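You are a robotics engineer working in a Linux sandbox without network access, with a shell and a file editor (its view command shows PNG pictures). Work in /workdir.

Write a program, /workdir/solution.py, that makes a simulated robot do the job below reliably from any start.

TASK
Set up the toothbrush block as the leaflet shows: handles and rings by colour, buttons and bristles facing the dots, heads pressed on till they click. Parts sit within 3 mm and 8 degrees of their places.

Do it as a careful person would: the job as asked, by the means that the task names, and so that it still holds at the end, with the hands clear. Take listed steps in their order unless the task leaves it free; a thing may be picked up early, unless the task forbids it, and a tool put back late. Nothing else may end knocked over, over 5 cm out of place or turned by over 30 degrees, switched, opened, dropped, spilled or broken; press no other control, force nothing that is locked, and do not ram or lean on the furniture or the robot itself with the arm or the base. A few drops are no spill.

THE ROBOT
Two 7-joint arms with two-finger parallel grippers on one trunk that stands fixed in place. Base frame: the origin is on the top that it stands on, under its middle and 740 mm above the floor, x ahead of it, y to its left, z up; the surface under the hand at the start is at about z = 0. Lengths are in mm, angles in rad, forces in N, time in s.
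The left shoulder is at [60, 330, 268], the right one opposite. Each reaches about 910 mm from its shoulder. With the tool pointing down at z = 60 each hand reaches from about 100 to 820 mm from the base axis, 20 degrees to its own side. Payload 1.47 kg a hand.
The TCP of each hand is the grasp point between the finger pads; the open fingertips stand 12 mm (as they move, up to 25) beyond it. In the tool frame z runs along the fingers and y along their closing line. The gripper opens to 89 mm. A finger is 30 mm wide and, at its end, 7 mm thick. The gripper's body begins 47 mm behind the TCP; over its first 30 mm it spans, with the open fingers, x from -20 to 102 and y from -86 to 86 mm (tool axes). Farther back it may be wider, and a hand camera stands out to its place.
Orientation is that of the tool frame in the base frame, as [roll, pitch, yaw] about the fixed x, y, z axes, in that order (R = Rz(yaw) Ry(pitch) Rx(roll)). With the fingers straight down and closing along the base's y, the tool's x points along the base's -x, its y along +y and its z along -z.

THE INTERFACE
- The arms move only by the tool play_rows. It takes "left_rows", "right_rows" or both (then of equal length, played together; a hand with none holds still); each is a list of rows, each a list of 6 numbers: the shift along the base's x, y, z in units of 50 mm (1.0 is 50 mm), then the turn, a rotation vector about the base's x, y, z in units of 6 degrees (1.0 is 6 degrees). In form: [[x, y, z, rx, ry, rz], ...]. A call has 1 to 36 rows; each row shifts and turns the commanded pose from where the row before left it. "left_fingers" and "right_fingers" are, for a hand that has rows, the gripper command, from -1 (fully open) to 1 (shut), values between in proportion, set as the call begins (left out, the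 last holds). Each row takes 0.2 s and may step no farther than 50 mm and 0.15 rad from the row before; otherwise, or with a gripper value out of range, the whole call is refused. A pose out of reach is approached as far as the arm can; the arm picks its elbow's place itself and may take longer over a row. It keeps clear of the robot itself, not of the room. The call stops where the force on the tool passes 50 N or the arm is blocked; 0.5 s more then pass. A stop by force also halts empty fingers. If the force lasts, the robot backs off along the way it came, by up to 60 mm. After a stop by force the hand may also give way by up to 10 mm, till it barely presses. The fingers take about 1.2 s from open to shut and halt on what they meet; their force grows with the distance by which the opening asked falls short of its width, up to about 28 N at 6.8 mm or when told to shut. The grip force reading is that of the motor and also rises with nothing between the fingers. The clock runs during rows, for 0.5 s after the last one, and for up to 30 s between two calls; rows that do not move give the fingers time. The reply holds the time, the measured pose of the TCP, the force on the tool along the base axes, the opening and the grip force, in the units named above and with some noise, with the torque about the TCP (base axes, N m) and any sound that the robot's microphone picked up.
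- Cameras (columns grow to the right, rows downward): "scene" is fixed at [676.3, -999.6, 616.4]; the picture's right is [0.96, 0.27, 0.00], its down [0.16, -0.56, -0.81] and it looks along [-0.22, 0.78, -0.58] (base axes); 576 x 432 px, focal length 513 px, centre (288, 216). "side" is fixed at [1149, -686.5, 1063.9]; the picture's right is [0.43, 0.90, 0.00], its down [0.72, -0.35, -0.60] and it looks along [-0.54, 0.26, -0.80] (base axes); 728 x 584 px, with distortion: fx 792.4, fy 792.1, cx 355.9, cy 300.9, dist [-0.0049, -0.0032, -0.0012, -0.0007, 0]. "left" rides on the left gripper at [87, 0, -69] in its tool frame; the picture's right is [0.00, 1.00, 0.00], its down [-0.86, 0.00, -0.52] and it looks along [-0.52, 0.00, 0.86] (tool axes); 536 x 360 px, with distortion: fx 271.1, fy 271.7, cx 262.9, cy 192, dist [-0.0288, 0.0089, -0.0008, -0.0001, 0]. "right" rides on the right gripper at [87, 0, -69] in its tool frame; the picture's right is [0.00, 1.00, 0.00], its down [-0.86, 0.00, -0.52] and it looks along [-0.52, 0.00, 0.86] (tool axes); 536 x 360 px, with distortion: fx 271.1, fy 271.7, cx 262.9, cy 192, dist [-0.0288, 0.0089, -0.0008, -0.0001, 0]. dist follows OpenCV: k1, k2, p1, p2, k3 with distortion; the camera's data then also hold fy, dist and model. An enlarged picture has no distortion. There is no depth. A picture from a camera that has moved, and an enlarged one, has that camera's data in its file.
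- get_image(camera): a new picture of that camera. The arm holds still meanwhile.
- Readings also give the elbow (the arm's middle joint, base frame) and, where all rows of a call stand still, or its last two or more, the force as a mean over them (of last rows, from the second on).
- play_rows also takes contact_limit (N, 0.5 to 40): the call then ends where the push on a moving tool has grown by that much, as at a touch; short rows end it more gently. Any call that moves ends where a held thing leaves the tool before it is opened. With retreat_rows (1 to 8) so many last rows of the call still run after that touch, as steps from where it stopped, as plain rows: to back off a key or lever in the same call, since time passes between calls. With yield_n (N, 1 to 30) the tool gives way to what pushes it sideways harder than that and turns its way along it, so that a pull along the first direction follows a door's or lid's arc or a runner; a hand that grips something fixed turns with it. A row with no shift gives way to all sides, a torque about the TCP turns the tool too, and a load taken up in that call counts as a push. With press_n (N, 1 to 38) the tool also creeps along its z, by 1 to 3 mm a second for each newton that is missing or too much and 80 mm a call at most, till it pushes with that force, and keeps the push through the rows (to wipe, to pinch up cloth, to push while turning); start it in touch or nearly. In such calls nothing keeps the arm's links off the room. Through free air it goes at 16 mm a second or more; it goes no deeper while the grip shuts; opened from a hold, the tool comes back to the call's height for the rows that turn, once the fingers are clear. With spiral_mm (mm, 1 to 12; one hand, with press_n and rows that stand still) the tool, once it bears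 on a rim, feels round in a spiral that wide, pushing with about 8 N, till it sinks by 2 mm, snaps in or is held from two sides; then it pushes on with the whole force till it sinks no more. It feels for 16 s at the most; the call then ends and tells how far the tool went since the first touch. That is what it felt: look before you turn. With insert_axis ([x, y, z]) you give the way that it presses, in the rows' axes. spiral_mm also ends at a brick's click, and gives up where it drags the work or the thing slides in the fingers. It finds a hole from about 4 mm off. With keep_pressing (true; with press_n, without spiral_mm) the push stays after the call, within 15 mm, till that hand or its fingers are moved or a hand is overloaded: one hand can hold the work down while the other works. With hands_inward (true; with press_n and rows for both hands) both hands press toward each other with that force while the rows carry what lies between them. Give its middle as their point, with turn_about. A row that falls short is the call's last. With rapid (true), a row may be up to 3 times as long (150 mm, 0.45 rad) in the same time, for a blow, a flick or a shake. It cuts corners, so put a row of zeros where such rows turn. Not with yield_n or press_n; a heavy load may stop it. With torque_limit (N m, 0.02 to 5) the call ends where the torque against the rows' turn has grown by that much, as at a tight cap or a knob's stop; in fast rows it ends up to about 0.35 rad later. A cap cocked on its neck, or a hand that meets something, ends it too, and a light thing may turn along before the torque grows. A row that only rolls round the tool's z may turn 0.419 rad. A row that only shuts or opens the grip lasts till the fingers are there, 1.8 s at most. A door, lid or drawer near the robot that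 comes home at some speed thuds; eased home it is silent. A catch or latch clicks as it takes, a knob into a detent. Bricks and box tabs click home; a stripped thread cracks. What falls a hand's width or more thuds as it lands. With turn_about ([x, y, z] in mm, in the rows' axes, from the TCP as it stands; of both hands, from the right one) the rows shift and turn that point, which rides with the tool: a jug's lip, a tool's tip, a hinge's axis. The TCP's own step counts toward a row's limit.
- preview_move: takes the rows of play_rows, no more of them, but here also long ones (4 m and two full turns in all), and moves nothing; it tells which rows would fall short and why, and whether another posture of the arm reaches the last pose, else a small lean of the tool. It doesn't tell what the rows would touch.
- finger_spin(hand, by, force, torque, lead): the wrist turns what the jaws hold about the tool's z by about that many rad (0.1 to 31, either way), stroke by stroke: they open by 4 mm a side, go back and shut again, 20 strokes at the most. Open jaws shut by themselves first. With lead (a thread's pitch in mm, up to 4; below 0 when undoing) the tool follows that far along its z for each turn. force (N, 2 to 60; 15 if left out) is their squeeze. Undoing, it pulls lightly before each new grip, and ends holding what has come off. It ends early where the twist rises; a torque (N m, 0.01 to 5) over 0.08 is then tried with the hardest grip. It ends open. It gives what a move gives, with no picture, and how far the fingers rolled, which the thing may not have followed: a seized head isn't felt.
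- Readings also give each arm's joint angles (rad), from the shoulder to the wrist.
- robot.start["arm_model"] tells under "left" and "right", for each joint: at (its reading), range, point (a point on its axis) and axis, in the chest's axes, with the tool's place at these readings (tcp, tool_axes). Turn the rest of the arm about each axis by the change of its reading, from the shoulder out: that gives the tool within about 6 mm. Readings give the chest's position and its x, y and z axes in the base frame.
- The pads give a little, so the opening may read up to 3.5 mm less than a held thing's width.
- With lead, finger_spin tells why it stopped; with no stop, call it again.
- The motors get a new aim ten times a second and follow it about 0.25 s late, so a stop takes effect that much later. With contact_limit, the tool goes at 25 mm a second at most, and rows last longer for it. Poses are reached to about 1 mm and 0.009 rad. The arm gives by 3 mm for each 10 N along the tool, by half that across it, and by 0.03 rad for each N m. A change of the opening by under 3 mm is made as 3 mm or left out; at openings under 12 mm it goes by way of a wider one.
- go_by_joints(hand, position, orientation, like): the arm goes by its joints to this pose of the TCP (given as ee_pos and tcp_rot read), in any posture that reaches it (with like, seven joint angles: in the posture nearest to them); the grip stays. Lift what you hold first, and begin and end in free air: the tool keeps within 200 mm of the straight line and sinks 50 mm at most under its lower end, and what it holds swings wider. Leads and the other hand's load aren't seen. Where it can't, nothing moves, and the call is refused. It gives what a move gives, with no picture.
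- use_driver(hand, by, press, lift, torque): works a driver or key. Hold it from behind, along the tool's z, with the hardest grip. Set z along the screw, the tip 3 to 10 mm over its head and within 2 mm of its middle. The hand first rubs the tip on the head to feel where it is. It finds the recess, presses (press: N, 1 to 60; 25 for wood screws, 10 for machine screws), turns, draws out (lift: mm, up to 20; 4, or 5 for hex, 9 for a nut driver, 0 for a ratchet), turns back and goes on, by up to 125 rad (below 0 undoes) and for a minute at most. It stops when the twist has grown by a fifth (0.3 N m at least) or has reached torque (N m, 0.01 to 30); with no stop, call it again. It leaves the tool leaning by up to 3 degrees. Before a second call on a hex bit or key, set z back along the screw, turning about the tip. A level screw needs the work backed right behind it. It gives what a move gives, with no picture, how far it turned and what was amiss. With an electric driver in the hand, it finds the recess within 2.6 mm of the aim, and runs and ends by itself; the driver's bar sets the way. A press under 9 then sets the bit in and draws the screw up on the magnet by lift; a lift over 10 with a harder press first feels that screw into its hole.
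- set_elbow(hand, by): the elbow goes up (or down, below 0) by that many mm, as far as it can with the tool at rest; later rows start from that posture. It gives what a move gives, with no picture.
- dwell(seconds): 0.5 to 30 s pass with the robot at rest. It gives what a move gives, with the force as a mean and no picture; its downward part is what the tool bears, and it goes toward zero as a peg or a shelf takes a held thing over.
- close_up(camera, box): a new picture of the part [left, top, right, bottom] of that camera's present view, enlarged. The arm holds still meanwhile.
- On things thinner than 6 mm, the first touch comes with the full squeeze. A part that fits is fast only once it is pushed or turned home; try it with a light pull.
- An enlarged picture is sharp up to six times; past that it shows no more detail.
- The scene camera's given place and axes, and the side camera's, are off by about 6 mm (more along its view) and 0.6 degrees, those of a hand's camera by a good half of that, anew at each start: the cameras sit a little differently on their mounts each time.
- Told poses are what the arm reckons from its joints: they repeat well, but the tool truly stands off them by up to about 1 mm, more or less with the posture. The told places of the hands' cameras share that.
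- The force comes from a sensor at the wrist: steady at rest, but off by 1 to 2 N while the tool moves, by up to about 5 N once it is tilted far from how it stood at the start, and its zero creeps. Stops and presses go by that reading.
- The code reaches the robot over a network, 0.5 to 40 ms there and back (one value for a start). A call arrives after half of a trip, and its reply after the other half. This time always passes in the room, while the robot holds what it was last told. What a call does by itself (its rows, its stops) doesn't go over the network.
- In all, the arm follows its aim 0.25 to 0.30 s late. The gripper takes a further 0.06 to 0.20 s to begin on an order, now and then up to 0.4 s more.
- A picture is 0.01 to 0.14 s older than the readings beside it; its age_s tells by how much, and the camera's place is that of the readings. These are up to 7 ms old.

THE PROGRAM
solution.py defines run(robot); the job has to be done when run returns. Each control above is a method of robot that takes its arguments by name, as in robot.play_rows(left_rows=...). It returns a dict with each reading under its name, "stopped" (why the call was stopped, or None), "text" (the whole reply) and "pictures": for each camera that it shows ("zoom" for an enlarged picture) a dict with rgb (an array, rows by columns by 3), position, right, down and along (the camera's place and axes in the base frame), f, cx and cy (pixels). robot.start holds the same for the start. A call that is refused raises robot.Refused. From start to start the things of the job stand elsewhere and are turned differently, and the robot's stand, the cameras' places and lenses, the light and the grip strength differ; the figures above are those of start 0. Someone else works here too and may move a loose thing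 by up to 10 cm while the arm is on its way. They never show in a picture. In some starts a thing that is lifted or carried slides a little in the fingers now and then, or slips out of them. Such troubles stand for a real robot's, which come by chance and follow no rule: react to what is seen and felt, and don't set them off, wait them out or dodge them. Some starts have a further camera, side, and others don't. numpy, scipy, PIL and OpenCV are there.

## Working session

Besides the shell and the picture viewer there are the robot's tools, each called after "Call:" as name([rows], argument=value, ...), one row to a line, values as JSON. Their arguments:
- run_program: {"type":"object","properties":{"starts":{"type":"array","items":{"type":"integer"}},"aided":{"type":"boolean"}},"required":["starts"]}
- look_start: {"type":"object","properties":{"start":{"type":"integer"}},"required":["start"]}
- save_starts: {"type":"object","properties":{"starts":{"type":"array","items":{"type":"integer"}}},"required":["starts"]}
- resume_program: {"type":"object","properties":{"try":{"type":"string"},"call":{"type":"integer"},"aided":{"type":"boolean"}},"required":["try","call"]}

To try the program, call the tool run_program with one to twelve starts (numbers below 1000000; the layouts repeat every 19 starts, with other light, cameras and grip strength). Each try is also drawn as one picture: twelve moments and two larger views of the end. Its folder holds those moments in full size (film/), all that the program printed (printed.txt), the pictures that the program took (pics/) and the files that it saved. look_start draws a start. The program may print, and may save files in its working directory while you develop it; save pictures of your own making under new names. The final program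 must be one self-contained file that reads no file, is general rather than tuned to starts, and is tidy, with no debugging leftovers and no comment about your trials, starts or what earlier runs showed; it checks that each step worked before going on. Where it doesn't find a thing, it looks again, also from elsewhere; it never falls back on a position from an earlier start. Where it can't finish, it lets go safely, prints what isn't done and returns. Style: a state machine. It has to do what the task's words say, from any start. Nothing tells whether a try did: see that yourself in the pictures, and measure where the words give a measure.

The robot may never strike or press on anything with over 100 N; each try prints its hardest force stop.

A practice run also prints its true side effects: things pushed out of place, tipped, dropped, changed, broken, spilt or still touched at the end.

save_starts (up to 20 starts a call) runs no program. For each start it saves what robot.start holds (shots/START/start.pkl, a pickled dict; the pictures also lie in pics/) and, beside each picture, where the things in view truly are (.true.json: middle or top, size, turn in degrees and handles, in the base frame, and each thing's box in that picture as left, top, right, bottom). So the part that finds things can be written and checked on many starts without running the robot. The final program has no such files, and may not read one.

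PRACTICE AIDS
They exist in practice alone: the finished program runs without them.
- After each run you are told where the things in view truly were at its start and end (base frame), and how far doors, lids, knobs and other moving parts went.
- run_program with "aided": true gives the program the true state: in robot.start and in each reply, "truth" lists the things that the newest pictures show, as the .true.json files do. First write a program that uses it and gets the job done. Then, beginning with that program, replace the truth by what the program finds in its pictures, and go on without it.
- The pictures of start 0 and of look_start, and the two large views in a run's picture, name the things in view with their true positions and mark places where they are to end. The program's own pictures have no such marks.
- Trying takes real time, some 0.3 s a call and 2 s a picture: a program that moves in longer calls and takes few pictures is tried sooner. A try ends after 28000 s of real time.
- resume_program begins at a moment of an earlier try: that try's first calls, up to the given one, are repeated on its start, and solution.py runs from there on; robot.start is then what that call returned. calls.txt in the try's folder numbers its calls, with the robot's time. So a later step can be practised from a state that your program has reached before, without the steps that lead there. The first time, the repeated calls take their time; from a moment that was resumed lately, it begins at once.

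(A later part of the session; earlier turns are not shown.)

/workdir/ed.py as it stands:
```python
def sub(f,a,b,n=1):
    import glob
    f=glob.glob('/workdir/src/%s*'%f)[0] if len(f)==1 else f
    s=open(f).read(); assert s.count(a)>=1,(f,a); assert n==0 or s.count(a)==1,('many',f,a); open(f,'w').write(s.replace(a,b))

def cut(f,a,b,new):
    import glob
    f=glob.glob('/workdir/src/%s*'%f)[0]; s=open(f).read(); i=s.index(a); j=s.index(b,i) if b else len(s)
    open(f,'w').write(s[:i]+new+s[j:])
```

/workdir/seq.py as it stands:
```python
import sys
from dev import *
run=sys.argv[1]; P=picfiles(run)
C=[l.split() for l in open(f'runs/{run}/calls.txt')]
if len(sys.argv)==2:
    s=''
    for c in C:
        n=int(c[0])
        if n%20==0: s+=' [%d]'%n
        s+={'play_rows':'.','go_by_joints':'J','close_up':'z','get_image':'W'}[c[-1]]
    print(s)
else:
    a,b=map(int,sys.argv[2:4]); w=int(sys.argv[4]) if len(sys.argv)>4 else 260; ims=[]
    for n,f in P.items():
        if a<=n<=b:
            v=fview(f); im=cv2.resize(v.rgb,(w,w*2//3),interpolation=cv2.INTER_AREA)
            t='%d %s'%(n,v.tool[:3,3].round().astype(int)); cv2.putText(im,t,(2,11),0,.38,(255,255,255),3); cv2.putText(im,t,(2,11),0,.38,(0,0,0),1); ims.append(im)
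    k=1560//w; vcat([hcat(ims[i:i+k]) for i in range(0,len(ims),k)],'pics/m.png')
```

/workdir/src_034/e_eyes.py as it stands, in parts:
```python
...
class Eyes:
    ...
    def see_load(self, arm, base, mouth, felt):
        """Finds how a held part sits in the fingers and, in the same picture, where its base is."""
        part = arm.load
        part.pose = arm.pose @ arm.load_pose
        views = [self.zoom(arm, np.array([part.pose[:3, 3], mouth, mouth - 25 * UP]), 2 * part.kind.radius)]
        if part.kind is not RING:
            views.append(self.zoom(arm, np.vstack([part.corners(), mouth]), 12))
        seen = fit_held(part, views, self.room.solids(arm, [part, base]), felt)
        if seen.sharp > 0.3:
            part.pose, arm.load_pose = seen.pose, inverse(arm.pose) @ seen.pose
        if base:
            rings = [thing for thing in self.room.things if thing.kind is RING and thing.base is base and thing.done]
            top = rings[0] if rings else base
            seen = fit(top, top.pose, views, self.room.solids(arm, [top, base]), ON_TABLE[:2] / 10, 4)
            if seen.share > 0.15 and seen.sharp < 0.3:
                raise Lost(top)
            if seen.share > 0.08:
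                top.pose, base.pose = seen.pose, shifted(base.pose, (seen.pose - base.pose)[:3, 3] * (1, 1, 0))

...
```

```bash
cd /workdir && python3 - <<'EOF'
from ed import *
sub('e','if seen.share > 0.08:','if seen.share + seen.sharp > 1.05:')
EOF
python3 seq.py 035_start112 17 190 130; cp pics/m.png pics/m1.png; python3 seq.py 035_start112 610 645 130; cp pics/m.png pics/m2.png;  python3 seq.py 035_start115 16 112 130; cp pics/m.png pics/m3.png; cat > cat3.py <<'EOF'
import cv2,numpy as np,sys
a=[cv2.imread('pics/m%s.png'%i) for i in sys.argv[1:]]; w=max(x.shape[1] for x in a)
cv2.imwrite('pics/m.png',np.vstack([np.pad(x,((0,8),(0,w-x.shape[1]),(0,0))) for x in a]))
EOF
python3 cat3.py 1 2 3
```

```text
(no output)
```

View /workdir/pics/m.png

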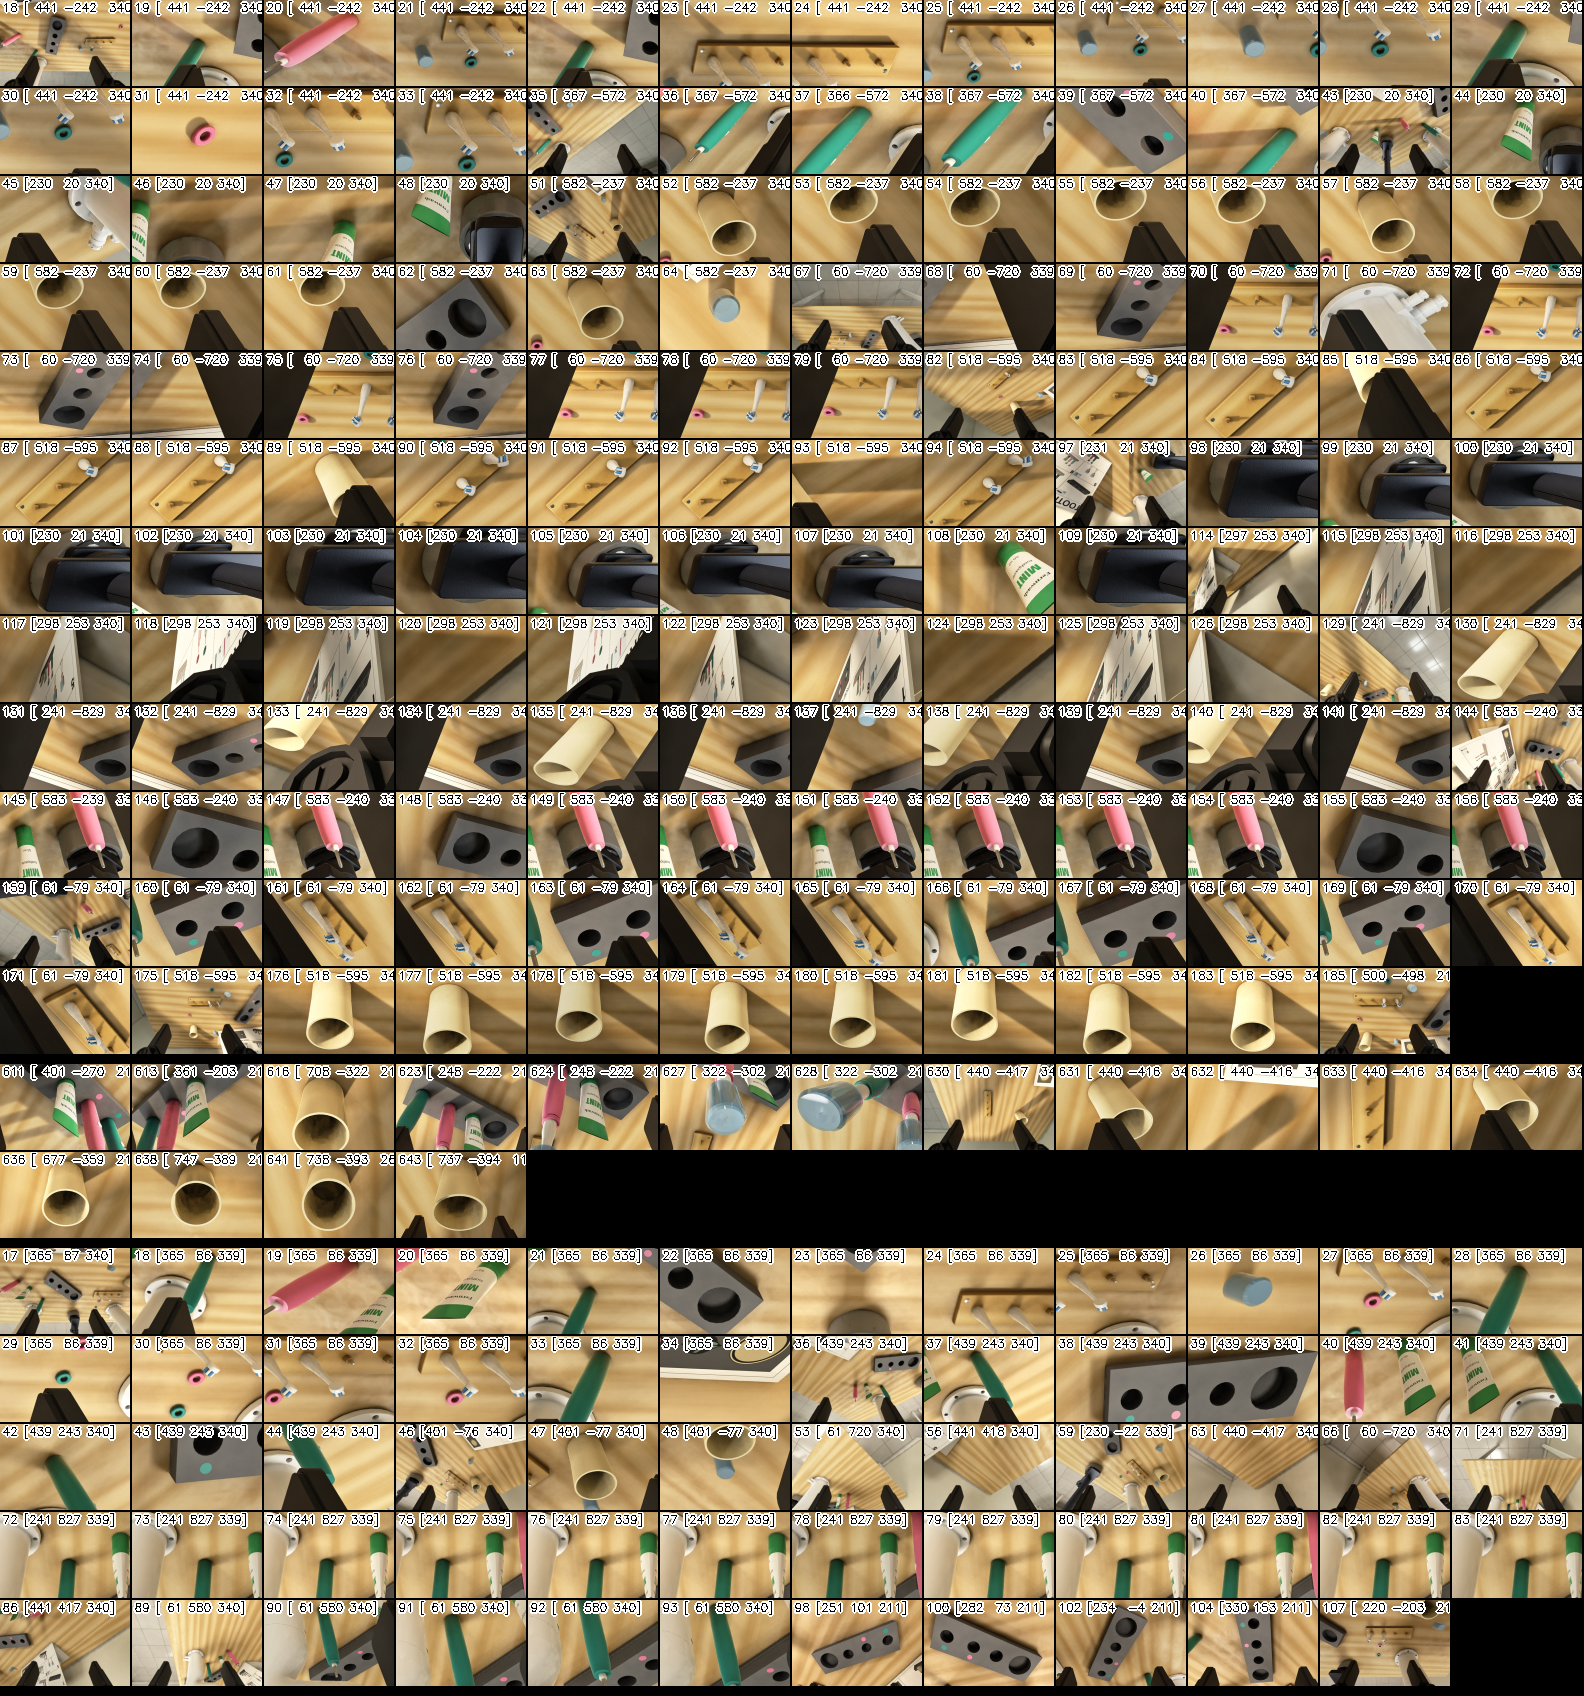

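```bash
cd /workdir && ls && ls runs | tail -20 && wc -l src/*.py && cmp solution.py solution_034.py && echo same
```

```text
build.sh
cases
cat3.py
dev.py
dg.py
e.py
ed.py
mkcases.py
mont.py
o27.pkl
o34.pkl
o38.pkl
o41.pkl
o43.pkl
ok.py
pics
pr.sh
rect.py
replay.py
ring7.npy
runs
s1.txt
s2.txt
seq.py
shots
sim.py
solution.py
solution_034.py
src
src_016
src_023
src_025
src_029
src_030
src_033
src_034
start0
stress.py
t1.py
t10.py
t11.py
t12.py
t13.py
t14.py
t2.py
t20.py
t21.py
t22.py
t23.py
t24.py
t25.py
t26.py
t27.py
t28.py
t29.py
t3.py
t30.py
t31.py
t32.py
t33.py
t34.py
t35.py
t36.py
t37.py
t38.py
t39.py
t4.py
t40.py
t41.py
t42.py
t43.py
t44.py
t45.py
t46.py
t47.py
t5.py
t6.py
t7.py
t8.py
t9.py
tab.py
truth.py
unused.py
x_cfg.py
x_dev.py
x_drop.py
x_exp.py
x_survey.py
xbase.py
033_start51
033_start52
034_start100
034_start101
034_start102
034_start103
034_start104
034_start105
035_start106
035_start107
035_start108
035_start109
035_start110
035_start111
035_start112
035_start113
035_start114
035_start115
035_start116
035_start117
   160 src/a_head.py
   280 src/b_shapes.py
   408 src/c_vision.py
   251 src/d_motion.py
   238 src/e_eyes.py
   182 src/f_plan.py
   422 src/g_job.py
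  1941 total
same
```

```bash
cd /workdir && cat src/a_head.py src/b_shapes.py src/c_vision.py
```

```text
"""Sets up the toothbrush block: handles, rings, heads, covers, tube and beaker, in that order.

Lengths are in mm, angles in rad, poses are 4 x 4 matrices in the base frame.  A part's own frame
has its origin in the middle of its foot, z along its axis and -y toward its button or bristles.
"""
import enum
import functools
import itertools
import time
from dataclasses import dataclass, replace

import cv2
import numpy as np
from scipy.linalg import block_diag
from scipy.optimize import least_squares
from scipy.sparse.csgraph import dijkstra
from scipy.spatial.transform import Rotation

HANDS = ("left", "right")
DEG = np.pi / 180
UP = np.array([0.0, 0.0, 1.0])


class Setback(Exception):
    """A step did not work and has to be taken up afresh."""


class Lost(Setback):
    """A thing is not where it was thought to be."""

    def __init__(self, thing):
        super().__init__(f"the {thing.name} is not where it was expected")
        self.thing = thing


# --------------------------------------------------------------------------- poses

def frame(shift=(0, 0, 0), turn=(0, 0, 0)):
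    pose = np.eye(4)
    pose[:3, :3] = cv2.Rodrigues(np.array(turn, float))[0]
    pose[:3, 3] = shift
    return pose


def upright(x, y, z=0.0, yaw=0.0):
    return frame((x, y, z), (0, 0, yaw))


def inverse(pose):
    return np.linalg.inv(pose)


def apply(pose, points):
    return np.asarray(points, float) @ pose[:3, :3].T + pose[:3, 3]


def shifted(pose, by):
    moved = np.array(pose)
    moved[..., :3, 3] += by
    return moved


def raised(pose, by):
    return shifted(pose, by * UP)


def spun(pose, by):
    return pose @ frame(turn=by * UP)


def turn_between(start, end):
    """The rotation vector, in base axes, that turns one pose's axes into the other's."""
    return Rotation.from_matrix(end[..., :3, :3] @ np.swapaxes(start[..., :3, :3], -1, -2)).as_rotvec()


def yaw_of(pose):
    return np.arctan2(pose[1, 0] - pose[0, 1], pose[0, 0] + pose[1, 1])


def azimuth_of(vectors):
    return np.arctan2(vectors[..., 1], vectors[..., 0])


def tilt_of(pose):
    return np.arccos(np.clip(pose[2, 2], -1, 1))


def wrapped(angle, period=2 * np.pi):
    return (angle + period / 2) % period - period / 2


def length(vectors):
    return np.linalg.norm(vectors, axis=-1)


def unit(vectors):
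    return vectors / np.maximum(length(vectors), 1e-9)[..., None]


def tool_down(azimuth, lean=0.0):
    """Fingers down with the camera toward the azimuth; a lean above 0 raises the camera's side."""
    return frame(turn=(0, 0, azimuth)) @ frame(turn=(np.pi, 0, 0)) @ frame(turn=(0, lean, 0))


# --------------------------------------------------------------------------- kinematics

class Chain:
    """One arm's kinematics, for many postures at once."""

    def __init__(self, model, chest):
        self.zero = np.array(model["at"])
        self.low, self.high = np.array(model["range"]).T
        self.points = apply(chest, model["point"])
        self.axes = unit(np.array(model["axis"]) @ chest[:3, :3].T)
        self.cross = np.array([np.cross(np.eye(3), axis) for axis in self.axes])
        tool = frame(model["tcp"], Rotation.from_matrix(np.array(model["tool_axes"]).T).as_rotvec())
        self.tool = chest @ tool
        self.shoulder = self.points[1]

    def forward(self, joints):
        """Tool poses, joint places and joint axes for postures (n, 7)."""
        angles = np.atleast_2d(joints) - self.zero
        link = np.tile(np.eye(4), (len(angles), 1, 1))
        step = link.copy()
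        points, axes = [], []
        for point, axis, cross, angle in zip(self.points, self.axes, self.cross, angles.T[:, :, None, None]):
            points.append(link[:, :3, :3] @ point + link[:, :3, 3])
            axes.append(link[:, :3, :3] @ axis)
            step[:, :3, :3] = np.eye(3) + np.sin(angle) * cross + (1 - np.cos(angle)) * (cross @ cross)
            step[:, :3, 3] = point - step[:, :3, :3] @ point
            link = link @ step
        return link @ self.tool, np.stack(points, 1), np.stack(axes, 1)

    def elbow_up(self, poses):
        """Rough postures with the elbow up, to start the solver from."""
        way = poses[:, :3, 3] - 247 * poses[:, :3, 2] - self.shoulder
        joints = np.tile([0.0, 0.0, 0.0, 1.9, 0.0, np.pi - 1.9, 0.0], (len(poses), 1))
        joints[:, 0] = np.arctan2(way[:, 1], way[:, 0]) * np.sign(self.axes[0, 2])
        tools, _, axes = self.forward(joints)
        joints[:, 6] = np.sum(turn_between(tools, poses) * axes[:, 6], axis=1)
        return joints

    def solve(self, poses, seed=None):
        """Postures for tool poses (n, 4, 4), and which of them are sound and clear of the joints' ends."""
        joints = self.elbow_up(poses) if seed is None else np.array(np.broadcast_to(seed, (len(poses), 7)))
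        free = [0, 1, 3, 4, 5, 6]
        unsolved = np.arange(len(poses))
        for _ in range(25):
            tools, points, axes = self.forward(joints[unsolved])
            miss = np.hstack([(poses[unsolved, :3, 3] - tools[:, :3, 3]) / 300, turn_between(tools, poses[unsolved])])
            slope = np.concatenate([np.cross(axes, tools[:, None, :3, 3] - points) / 300, axes], 2)[:, free]
            step = np.linalg.solve(slope @ slope.transpose(0, 2, 1) + 1e-3 * np.eye(6), slope @ miss[..., None])[..., 0]
            joints[unsolved[:, None], free] += step / np.maximum(1, 2.5 * np.abs(step).max(1))[:, None]
            unsolved = unsolved[length(miss) > 2e-3]
            if not len(unsolved):
                break
        joints[:, ::2] = wrapped(joints[:, ::2])
        sound = np.all((joints > self.low + 0.1) & (joints < self.high - 0.1), axis=1)
        sound[unsolved] = False
        return joints, sound


# --------------------------------------------------------------------------- shapes

@dataclass
class Solid:
    """A box, or a cylinder about its own z, swollen by a pad."""
    pose: np.ndarray
    half: tuple
    round: bool = False
    pad: float = 0.0

    def at(self, pose):
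        return Solid(pose @ self.pose, self.half, self.round, self.pad)

    def local(self, points):
        return (points - self.pose[:3, 3]) @ self.pose[:3, :3]

    def distance(self, points):
        x, y, z = np.moveaxis(np.abs(self.local(points)), -1, 0)
        if self.round:
            x, y = np.hypot(x, y), np.zeros_like(y)
        over = np.array([x - self.half[0], y - self.half[1], z - self.half[2]])
        return np.sqrt((np.maximum(over, 0) ** 2).sum(0)) + np.minimum(over.max(0), 0) - self.pad

    def hides(self, eyes, points):
        """Whether the sight lines from eyes to points pass through the solid's box."""
        start, end = self.local(eyes), self.local(points)
        half = (np.array(self.half) + 0.8 * self.pad) * ((0.85, 0.85, 1) if self.round else 1)
        first, second = (-half - start) / (end - start + 1e-9), (half - start) / (end - start + 1e-9)
        return np.maximum(np.minimum(first, second).max(-1), 0) < np.minimum(np.maximum(first, second).min(-1), 0.995)


def box(xs, ys, zs):
    spans = np.array([xs, ys, zs], float)
    return Solid(frame(spans.mean(1)), tuple(np.abs(spans[:, 1] - spans[:, 0]) / 2))


def post(radius, low, high, x=0.0, y=0.0):
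    return Solid(frame((x, y, (low + high) / 2)), (radius, radius, (high - low) / 2), True)


def circle(radius, z, count, x=0.0, y=0.0):
    angles = (np.arange(count) + 0.5) * 2 * np.pi / count
    return np.column_stack([x + radius * np.cos(angles), y + radius * np.sin(angles), np.full(count, z)])


def polygon(corners, z, step):
    corners = np.array([(x, y, z) for x, y in corners], float)
    return np.vstack([np.linspace(a, b, round(length(b - a) / step), endpoint=False)
                      for a, b in zip(corners, np.roll(corners, -1, 0))])


def rectangle(xs, ys, z, step):
    return polygon([(xs[0], ys[0]), (xs[1], ys[0]), (xs[1], ys[1]), (xs[0], ys[1])], z, step)


class Patch:
    """A flat patch on a thing's face, given by its border counterclockwise.

    An edge is four vectors: its middle, its way, and the normals of the two faces that meet in it.
    The paint names what sets the inside off from its surroundings in a picture.
    """

    def __init__(self, paint, border, pose=np.eye(4)):
        start, end, normal = apply(pose, border), apply(pose, np.roll(border, -1, 0)), pose[:3, 2]
        outward = 0.01 * unit(np.cross(end - start, normal))
        self.paint = paint
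        self.edges = np.stack([(start + end) / 2, end - start, outward + normal, outward - normal], 1)


class Body:
    """A stack of round or oval sections (z, radius in x[, radius in y]) about the z of a pose."""

    def __init__(self, paint, sections, pose=np.eye(4), sides=40, bore=0.0):
        self.paint, self.to_own, self.bore = paint, inverse(pose), bore
        self.sections = rows = np.array([(row[1], row[-1], row[0]) for row in sections], float)
        ends = rows[[0, -1]] * (0.01, 0.01, 1)
        between = [np.linspace(a, b, 1 + int(length(b - a) / 2.5), endpoint=False) for a, b in zip(rows, rows[1:])]
        net = apply(pose, np.vstack([ends[:1], *between, rows[-1:], ends[1:]])[:, None] * circle(1, 1, sides))
        after = np.roll(net, -1, 1)
        faces = unit(np.cross(after[1:] - net[:-1], net[1:] - after[:-1]))
        around = np.stack([(net + after)[1:-1] / 2, (after - net)[1:-1], faces[:-1], faces[1:]], 2)
        along = np.stack([(net[1:] + net[:-1]) / 2, net[1:] - net[:-1], faces, np.roll(faces, 1, 1)], 2)[1:-1]
        self.edges = np.vstack([around.reshape(-1, 4, 3), along.reshape(-1, 4, 3)])

    def encloses(self, points):
        x, y, z = np.moveaxis(apply(self.to_own, points), -1, 0)
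        a, b = (np.maximum(np.interp(z, self.sections[:, 2], self.sections[:, i], 0, 0) - 0.1, 1e-6) for i in (0, 1))
        return ((x / a) ** 2 + (y / b) ** 2 < 1) & (np.hypot(x, y) >= self.bore)


@dataclass
class Hold:
    """A way to take a part: a point of its axis lies between the pads."""
    height: float       # of that point
    width: float        # of the part there
    depth: float        # from the fingertips to that point
    offset: float = 0   # of that point along the tool's x
    side: float = None  # the one azimuth, with its opposite, that the tool's x may have
    play: float = 9     # by which the fingers stand wider than the part on their way to it

    @property
    def opening(self):
        return self.width + self.play

    def grips(self, azimuths, lean):
        """Tool poses in the part's frame."""
        back = frame((-self.offset, 0, self.depth - fingertips(self.width)))
        return np.array([raised(tool_down(azimuth, lean), self.height) @ back for azimuth in azimuths])


@dataclass(eq=False)
class Kind:
    """A sort of thing: its shape, its looks, and where the fingers take it."""
    solids: list
    pieces: list
    mark: tuple = ()        # a paint, and a point that always shows it
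    grain: float = 4.0      # the step of a search for it
    period: float = 0.0     # the turn about its axis after which it looks the same; 0 for any
    holds: tuple = ()       # the best one first
    lead: float = 0.0       # the way it goes down into or over its seat
    give: float = 0.0       # the share by which it gets thinner between the pads

    def __post_init__(self):
        self.edges = np.vstack([piece.edges for piece in self.pieces])
        self.owners = np.repeat(np.arange(len(self.pieces)), [len(piece.edges) for piece in self.pieces])
        self.flat = np.array([isinstance(piece, Patch) for piece in self.pieces])[self.owners]
        self.sharp = np.sum(self.edges[:, 2] * self.edges[:, 3], 1) < 0.8
        self.height = self.edges[:, 0, 2].max()
        self.radius = length(self.edges[:, 0, :2]).max()
        diagonals = np.array(list(itertools.product((-1, 1), repeat=3)))
        self.corners = self.edges[(self.edges[:, 0] @ diagonals.T).argmax(0), 0]

    def showing(self, eye):
        """The edges that show from an eye in the thing's frame, and which of them bound its outline."""
        facing = np.einsum("ij,ikj->ki", unit(eye - self.edges[:, 0]), self.edges[:, 2:])
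        bounding = np.where(self.flat, facing[0] > 0.2, facing[0] * facing[1] < 0)
        chosen = np.flatnonzero(bounding | self.sharp & (facing.min(0) > 0.1))
        middles = self.edges[chosen, :1]
        rays = middles + np.geomspace(0.6, 160, 40)[:, None] * unit(eye - middles)
        for piece in self.pieces:
            if isinstance(piece, Body):
                clear = ~piece.encloses(rays).any(1)
                chosen, rays = chosen[clear], rays[clear]
        return chosen, bounding[chosen]

    def balls(self):
        """Spheres (x, y, z, radius) that fill the thing roughly."""
        rows = []
        for solid in self.solids:
            radius, reach = solid.half[0], max(solid.half[2] - solid.half[0], 0)
            heights = np.linspace(-reach, reach, 2 + int(reach / 5))
            rows += [(*(solid.pose[:3, 3] + z * UP), radius) for z in heights]
        return np.array(rows)


HOLES = {"teal": (-98, 14.2), "pink": (-36, 14.2), "tube": (22, 15.7), "beaker": (88, 28.0)}    # x and radius
BLOCK_TOP, HOLE_FLOOR, RACK_TOP = 30.0, 7.0, 10.0
FRONT = frame(turn=(np.pi / 2, 0, 0))                           # z toward a part's front
SHEET = frame((0, -96, 3), (62 * DEG, 0, 0))                    # the leaflet's face, y up the page
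FULL_TURN = 2 * np.pi

BLOCK = Kind([box((-128, 128), (-42, 42), (0, BLOCK_TOP))],
             [Patch("grey", rectangle((-128, 128), (-42, 42), BLOCK_TOP, 6)),
              *(Patch("dark", circle(radius, BLOCK_TOP, 36, x)) for x, radius in HOLES.values()),
              *(Patch(colour, circle(6, BLOCK_TOP, 24, HOLES[colour][0], -28)) for colour in ("teal", "pink"))],
             mark=("grey", (-7, 0, BLOCK_TOP)), grain=6, period=FULL_TURN)
RACK = Kind([box((-25, 175), (-25, 25), (0, RACK_TOP))] + [post(5, 0, 26, x) for x in (0, 50, 100, 150)],
            [Patch("light", rectangle((-25, 175), (-25, 25), RACK_TOP, 4))], period=FULL_TURN)
LEAFLET = Kind([box((-220, 220), (-8, 305), (-130, 8)).at(SHEET)],
               [Patch("cool", rectangle((-210, 210), (0, 299), 0, 25), SHEET),
                Patch("dark", rectangle((8, 191), (16, 77), 0, 5), SHEET),
                Patch("light", circle(19, 0, 20, 162, 46), SHEET),
                Patch("dark", polygon([(-195, 219), (-118, 202), (-106, 220), (-180, 236)], 0, 6), SHEET)],
               mark=("grey", apply(SHEET, (52, 62, 0))), grain=8, period=FULL_TURN)
BUTTON = Body("plain", [(13.15, 4.95), (14.1, 4.55)], raised(FRONT, 88), 24)
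HANDLE = Kind([post(13.5, 0, 132), post(4, 132, 158)],
              [Body("own", [(0, 12.2), (1.6, 13.5), (50, 13.55), (80, 13.4), (100, 13.1), (118, 12.2), (132, 10.4)]),
               Body("plain", [(132, 4.55), (137.5, 4.55)], sides=12),
               Body("plain", [(137.5, 2.2), (156, 2.2), (158, 1.2)], sides=10), BUTTON],
              mark=("own", (0, 0, 115)), period=FULL_TURN, lead=23,
              holds=[Hold(100, 26.5, 10), Hold(108, 26, 10), Hold(85, 27, 8, 6), Hold(85, 27, 8, -6),
< truncated lines 344-575 >
...(1)
        fine = 0.25 * (after[best] - before[best]) / np.maximum(2 * here[best] - before[best] - after[best], 1e-6)
        return steps[best[1]] + np.clip(fine, -0.5, 0.5), ramp(here[best], 0.012, 0.05) * (worth[best] > 0)

    def hits(self):
        """How well each edge lies on one of the picture (0 to 1)."""
        offsets, clear = self.offsets(0.6)
        return clear * (np.abs(offsets) < max(1.0, 0.35 * self.scale))


# --------------------------------------------------------------------------- fitting shapes to pictures

@dataclass
class Fit:
    pose: np.ndarray
    sharp: float    # the share of the outline that lies on edges of the picture
    painted: float  # how well the colours agree
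    share: float    # the share of the outline that is in sight
    evidence: float  # the count of edges that speak for the pose, less those against it
    weakest: float  # the least sharpness in any one view

    @property
    def worth(self):
        return self.sharp + self.painted


def best_founded(fits):
    return max(fits, key=lambda seen: seen.evidence, default=None)


def freedom(shifts, turns=()):
    """Ways in which a pose may be off, as rows of shift and turn, each as long as that error is likely to be."""
    return np.array([(*shift, 0, 0, 0) for shift in shifts] + [(0, 0, 0, *turn) for turn in turns], float)


ON_TABLE = freedom([(10, 0, 0), (0, 10, 0), (0, 0, 0.3)], [(0, 0, 0.1)])
TIPPING = freedom([(10, 0, 0), (0, 10, 0), (0, 0, 0.3)], 0.1 * np.eye(3))
ANY_WAY = freedom(10 * np.eye(3), 0.15 * np.eye(3))
WOBBLE = (1, 1, 4)      # by how much one view may disagree with the others, along its camera's axes


def nudged(pose, change, pivot):
    return frame(pivot + change[:3], change[3:]) @ frame(-pivot) @ pose


def grid(reach, step):
    """Level shifts that fill a square."""
    counts = np.arange(-round(reach / step), round(reach / step) + 1) * step
    return np.array([(x, y, 0.0) for x in counts for y in counts])


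def outlines(thing, pose, views, blockers, most=400, biases=None):
    """A thing's outline in each view.  A bias is the shift by which one view disagrees with the others."""
    middle, radius = apply(pose, UP * thing.kind.height / 2), np.hypot(thing.kind.height / 2, thing.kind.radius)
    return [Outline(thing, shifted(pose, bias), view, view.in_front(blockers, middle, radius), most)
            for view, bias in zip(views, np.zeros((len(views), 3)) if biases is None else biases)]


def slide(thing, pose, views, blockers, reach):
    """The best pose among level shifts, from coarse to fine."""
    while reach > 1.2:
        step = max(reach / 7, 0.5)
        shifts = grid(reach, step)
        support = np.hstack([line.support(step, shifts) for line in outlines(thing, pose, views, blockers, 150)])
        worth = support.sum(1) / max(support.shape[1], 1) - 0.02 * length(shifts) / reach
        pose, reach = shifted(pose, shifts[worth.argmax()]), 1.5 * step
    return pose


def fit(thing, pose, views, blockers=(), ways=ON_TABLE, reach=8.0, slacks=(2, 1.4, 1, 0.7, 0.45, 0.3)):
    """The better of the fits from the pose that is expected and from the likeliest one within reach."""
    likeliest = slide(thing, pose, views, blockers, reach)
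    starts = [likeliest] + [pose] * bool(length((likeliest - pose)[:3, 3]) > 1)
    return best_founded(refine(thing, start, views, blockers, ways, slacks) for start in starts)


def refine(thing, pose, views, blockers, ways, slacks):
    """Draws a thing's outline onto the edges in the views.  Of several views, each may be a little off."""
    wobbles = np.array([(view.pose[:3, :3] * WOBBLE).T for view in views]) * (len(views) > 1)
    used = np.zeros(len(ways) + 3 * len(views))

    def drawn():
        return outlines(thing, pose, views, blockers, biases=(used[len(ways):].reshape(-1, 1, 3) @ wobbles)[:, 0])

    for slack in slacks:
        lines, pivot = drawn(), apply(pose, UP * thing.kind.height / 2)
        slopes = np.hstack([np.vstack([line.slopes(ways, pivot) for line in lines]),
                            block_diag(*(line.slopes(freedom(wobble), pivot) for line, wobble in zip(lines, wobbles)))])
        offsets, clear = np.hstack([line.offsets(slack) for line in lines])
        spread = np.hstack([np.full(len(line.points), max(0.6, 0.3 * slack * line.scale)) for line in lines])
        change = np.zeros(len(used))
        for widen in (3, 2, 1, 1):
            weighted = slopes.T * 0.15 * clear / (1 + ((offsets - slopes @ change) / (widen * spread)) ** 2) ** 2
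            change = np.linalg.solve(weighted @ slopes + np.eye(len(used)), weighted @ offsets - used)
        used += change
        pose = nudged(pose, change[:len(ways)] @ ways, pivot)
    return judge(pose, drawn())


def judge(pose, lines):
    sharp = np.array([line.hits() @ line.bounding for line in lines])
    counts = np.array([line.bounding.sum() for line in lines])
    painted = sum(np.maximum(line.support(1.0), line.support(2.6))[0] @ line.bounding for line in lines)
    count = max(counts.sum(), 12)
    return Fit(pose, sharp.sum() / count, painted / count, max(line.share for line in lines),
               1.4 * sharp.sum() + 0.6 * painted - 0.9 * counts.sum(), ((sharp + 3) / (counts + 3)).min())


def fit_held(part, views, blockers, felt):
    """Fits a part between the pads.  It may have slid along its axis, unless its height has just been felt."""
    (ahead, across, _), axis = views[0].tool[:3, :3].T, part.pose[:3, 2]
    sliding = unit(np.cross(across, axis)) if felt else 3 * axis
    ways = freedom([sliding, across], [0.01 * across, 0.003 * ahead, 0.004 * axis])

    def agreement(seen):
        lines = outlines(part, seen.pose, views, blockers)
        telling = np.hstack([np.abs(line.slopes(ways[:1], 0)[:, 0]) / line.scale for line in lines])
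        return (np.hstack([line.hits() for line in lines]) @ telling / max(telling.sum(), 1)
                + 0.5 * seen.worth - 0.015 * min(length((seen.pose - part.pose)[:3, 3]), 12))

    pinched = np.append(across, 0) @ part.pose * (1, 1, 1, 0)
    squeeze = np.eye(4) - part.kind.give * np.outer(pinched, pinched)
    slips = [slip for slip in range(-30, 7, 2) if abs(slip) <= (0 if felt else part.kind.height / 3 - 1)]
    fits = [fit(part, shifted(part.pose, slip * axis) @ squeeze, views, blockers, ways, 0) for slip in slips]
    best = max(fits, key=agreement)
    return replace(best, pose=best.pose @ inverse(squeeze))


def attitudes(kind, pose, leaning):
    """Poses of a part that a coarse look cannot tell from this one."""
    middle = apply(pose, UP * kind.height / 2)
    if kind is RING:
        tilts = range(18, 91, 18) if middle[2] < 2 * BLOCK_TOP else ()
        tips = [np.zeros(3)] + [tip for tilt in tilts for tip in circle(tilt * DEG, 0, 6 + tilt // 6)]
        return [frame(middle, tip) @ frame(-UP * kind.height / 2) for tip in tips]
    spins = [spun(pose, turn) for turn in np.arange(0, kind.period or DEG, 9 * DEG)]
    tips = circle(9 * DEG, 0, 8) @ pose[:3, :3].T if leaning else ()
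    righted = [frame(middle - UP * kind.height / 2)] * (kind is COVER)
    return spins + righted + [nudged(pose, np.hstack([np.zeros(3), tip]), middle) for tip in tips]


def likely_attitudes(thing, pose, views, blockers, shifts, slack):
    """The first attitude and up to three unlike ones that the pictures bear out best, each with its best shift."""
    poses = np.array(attitudes(thing.kind, pose, leaning=len(views) > 1))
    counts = np.zeros((len(poses), len(shifts)))
    for row, turned in zip(counts, poses):
        for line in outlines(thing, turned, views, blockers):
            row += (line.support(slack, shifts) - 0.3) @ line.bounding
    chosen = []
    for index in np.argsort(-counts.max(1)):
        if all(length(turn_between(poses[other], poses[index])) > 25 * DEG for other in chosen):
            chosen.append(index)
    return [shifted(poses[index], shifts[counts[index].argmax()]) for index in {0, *chosen[:3]}]


def recognise(thing, pose, views, blockers=(), ways=ON_TABLE, reach=10.0, expected=()):
    """Fits a part whose attitude is not yet known.  With several views, it may lie anywhere along the first one."""
    middle = apply(pose, UP * thing.kind.height / 2)
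    blockers = [solid for solid in blockers if solid.distance(middle) > 0]
    wide = grid(reach, 2)
    if len(views) > 1:
        wide = np.vstack([grid(2, 2) + way * unit(middle - views[0].eye) for way in np.arange(-reach, reach + 1, 2)])
    fits = [fit(thing, start, views, blockers, ways, 4) for start in (pose, *expected)]
    for shifts, slack in ((wide, 2.0), (grid(1, 1), 1.0)):
        starts = likely_attitudes(thing, pose, views, blockers, shifts, slack)
        fits += [fit(thing, start, views, blockers, ways, 0) for start in starts]
        pose = best_founded(fits).pose
    if thing.kind is COVER and tilt_of(pose) > 45 * DEG:
        end_for_end = pose @ frame(UP * thing.kind.height, (np.pi, 0, 0))
        fits.append(fit(thing, end_for_end, views, blockers, ways, 0))
    return best_founded(fits)


def find_button(handle, view, blockers):
    """How clearly and squarely one view shows a handle's button (up to 1), and the handle's pose turned to match."""
    ways = freedom(5 * view.pose[:3, :2].T, [*(0.02 * np.eye(3)), 0.1 * handle.pose[:3, 2]])
    pose = fit(handle, handle.pose, [view], blockers, ways[:-1], 0).pose
    square = spun(pose, azimuth_of(apply(inverse(pose), view.eye)) + np.pi / 2)

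    def clearness(askew):
        line, = outlines(handle, spun(square, askew), [view], blockers, 2000)
        rim = line.bounding & (line.owners == HANDLE.pieces.index(BUTTON))
        return line.support(1.2)[0] @ rim / max(rim.sum(), 16)

    askew = max(np.arange(-72, 73, 6) * DEG, key=clearness)
    pose = fit(handle, spun(square, askew), [view], blockers, ways, 0).pose
    return clearness(askew) * np.cos(askew), spun(handle.pose, yaw_of(inverse(handle.pose) @ pose))


def search(thing, view, stances, blockers=(), most=3):
    """The likeliest poses of a thing in a whole picture.  A stance is a pose at the origin that it may have.

    An outline counts for more the better it is borne out on all of its sides, and for less
    where a thing behind it may be what the picture shows.
    """
    kind, tile = thing.kind, 100.0
    cells = grid(tile / 2, kind.grain)
    tiles = grid(9 * tile, tile)
    tiles = tiles[(tiles[:, 0] >= -tile) & view.frames(view.project(tiles + UP * kind.height / 2), -60)]
    marked = view.paints[..., thing.paint(kind.mark[0])] > 0.5
    found = []
    for middle in tiles:
        spots, backed = {}, {}
        for stance in stances:
            mark = apply(stance, kind.mark[1])
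            if (height := round(mark[2])) not in spots:
                pixels = view.project(middle + cells + UP * height)
                spots[height] = shifts = cells[marked[view.spots(pixels)] & view.frames(pixels)]
                if len(shifts):
                    rays = middle + shifts + UP * height - view.eye
                    seen, free = view.sees(view.eye + [rays, rays * view.eye[2] / (view.eye[2] - height)], blockers)
                    spots[height], backed[height] = shifts[seen], ~free[seen]
            if len(shifts := spots[height]):
                pose = shifted(stance, middle - mark * (1, 1, 0))
                line = Outline(thing, pose, view, most=70)
                sides = np.maximum(line.normals @ circle(1, 0, 8)[:, :2].T, 0) ** 2 * line.bounding[:, None]
                support = line.support(0.8 * kind.grain, shifts) @ sides / np.maximum(sides.sum(0), 2)
                support = (support.mean(1) + support.min(1)) / 2 - 0.15 * backed[height]
                found.append((support.max(), shifted(pose, shifts[support.argmax()])))
    best, ends = [], [kind.mark[1], (0, 0, 0)]
    for support, pose in sorted(found, key=lambda entry: -entry[0]):
        if support > 0.22 and all(length(apply(pose - other, ends)).max() > 20 for _, other in best):
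            best.append((support, pose))
            if len(best) == most:
                break
    return best


def triangulate(part, near, views, blockers):
    """Fits a long part with the same paint at both ends, however it leans, near a place on the table; or gives None."""
    kind, found = part.kind, []
    bare = [(view.paints[..., part.paint(kind.mark[0])] < 0.5).astype(np.uint8) for view in views]
    maps = [cv2.distanceTransform(mask, cv2.DIST_L2, 3) / view.scale(near) for view, mask in zip(views, bare)]

    def painted(points, within):
        return np.array([off[view.spots(view.project(points))] <= within for view, off in zip(views, maps)])

    spots = (near + grid(220, 4) + np.arange(2, 200, 4)[:, None, None] * UP).reshape(-1, 3)
    spots = spots[painted(spots, 2 * (kind is TUBE)).sum(0) > 1]
    votes = np.where(painted(spots, 2 * (kind is TUBE)), 1, -9) * [view.sees(spots, blockers) for view in views]
    spots = spots[votes.sum(0) > 1]
    for tilt in np.arange(0, 180, 6) * DEG:
        for tip in circle(tilt, 0, 1 + int(60 * np.sin(tilt))):
            stance = frame(turn=tip) @ frame(np.negative(kind.mark[1]))
            feet = spots + apply(stance, 15 * UP)
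            marks = spots[(painted(feet, 10).sum(0) > 1) & (feet[:, 2] > 5)]
            for spin in np.arange(0, np.pi, np.pi / (6 if kind is TUBE else 1)) if len(marks) else ():
                pose, shifts = shifted(spun(stance, spin), marks.mean(0)), marks - marks.mean(0)
                counts = sum((line.support(4, shifts) - 0.22) @ line.bounding * line.share
                             for line in outlines(part, pose, views, blockers, 80))
                found.append((counts.max(), shifted(pose, shifts[counts.argmax()])))
    return best_founded(fit(part, pose, views, blockers, ANY_WAY, 0, (9, 7, 5, 4, 3, 2, 1.4, 1))
                        for _, pose in sorted(found, key=lambda entry: -entry[0])[:24])


def standing(kind):
    step = min(2.2 * kind.grain / kind.radius, np.pi / 4) if kind.radius > 20 else FULL_TURN
    return [upright(0, 0, 0, yaw) for yaw in np.arange(0, kind.period or 1e-3, step)]


def fallen(kind):
    """The stances of a part that lies on its side."""
    centred, resting = frame(-UP * kind.height / 2), kind.solids[0].half[0]
    ways = circle(np.pi / 2, 0, 8 + int(1.6 * kind.height / kind.grain))
    return [spun(frame(UP * resting, way) @ centred, azimuth_of(way)) for way in ways]


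def settled(part, pose):
    """A measured pose without the slight tilt and height that are only noise."""
    if tilt_of(pose) > (9 if part.kind is RING else 4) * DEG:
        return pose
    foot, goal = apply(pose, UP * part.kind.height / 2) - UP * part.kind.height / 2, part.goal()[:3, 3]
    levels = [goal[2]] if length(foot - goal) < 5 else [0, RACK_TOP, BLOCK_TOP]
    return upright(*foot[:2], next((z for z in levels if abs(foot[2] - z) < 2.5), foot[2]), yaw_of(pose))
```

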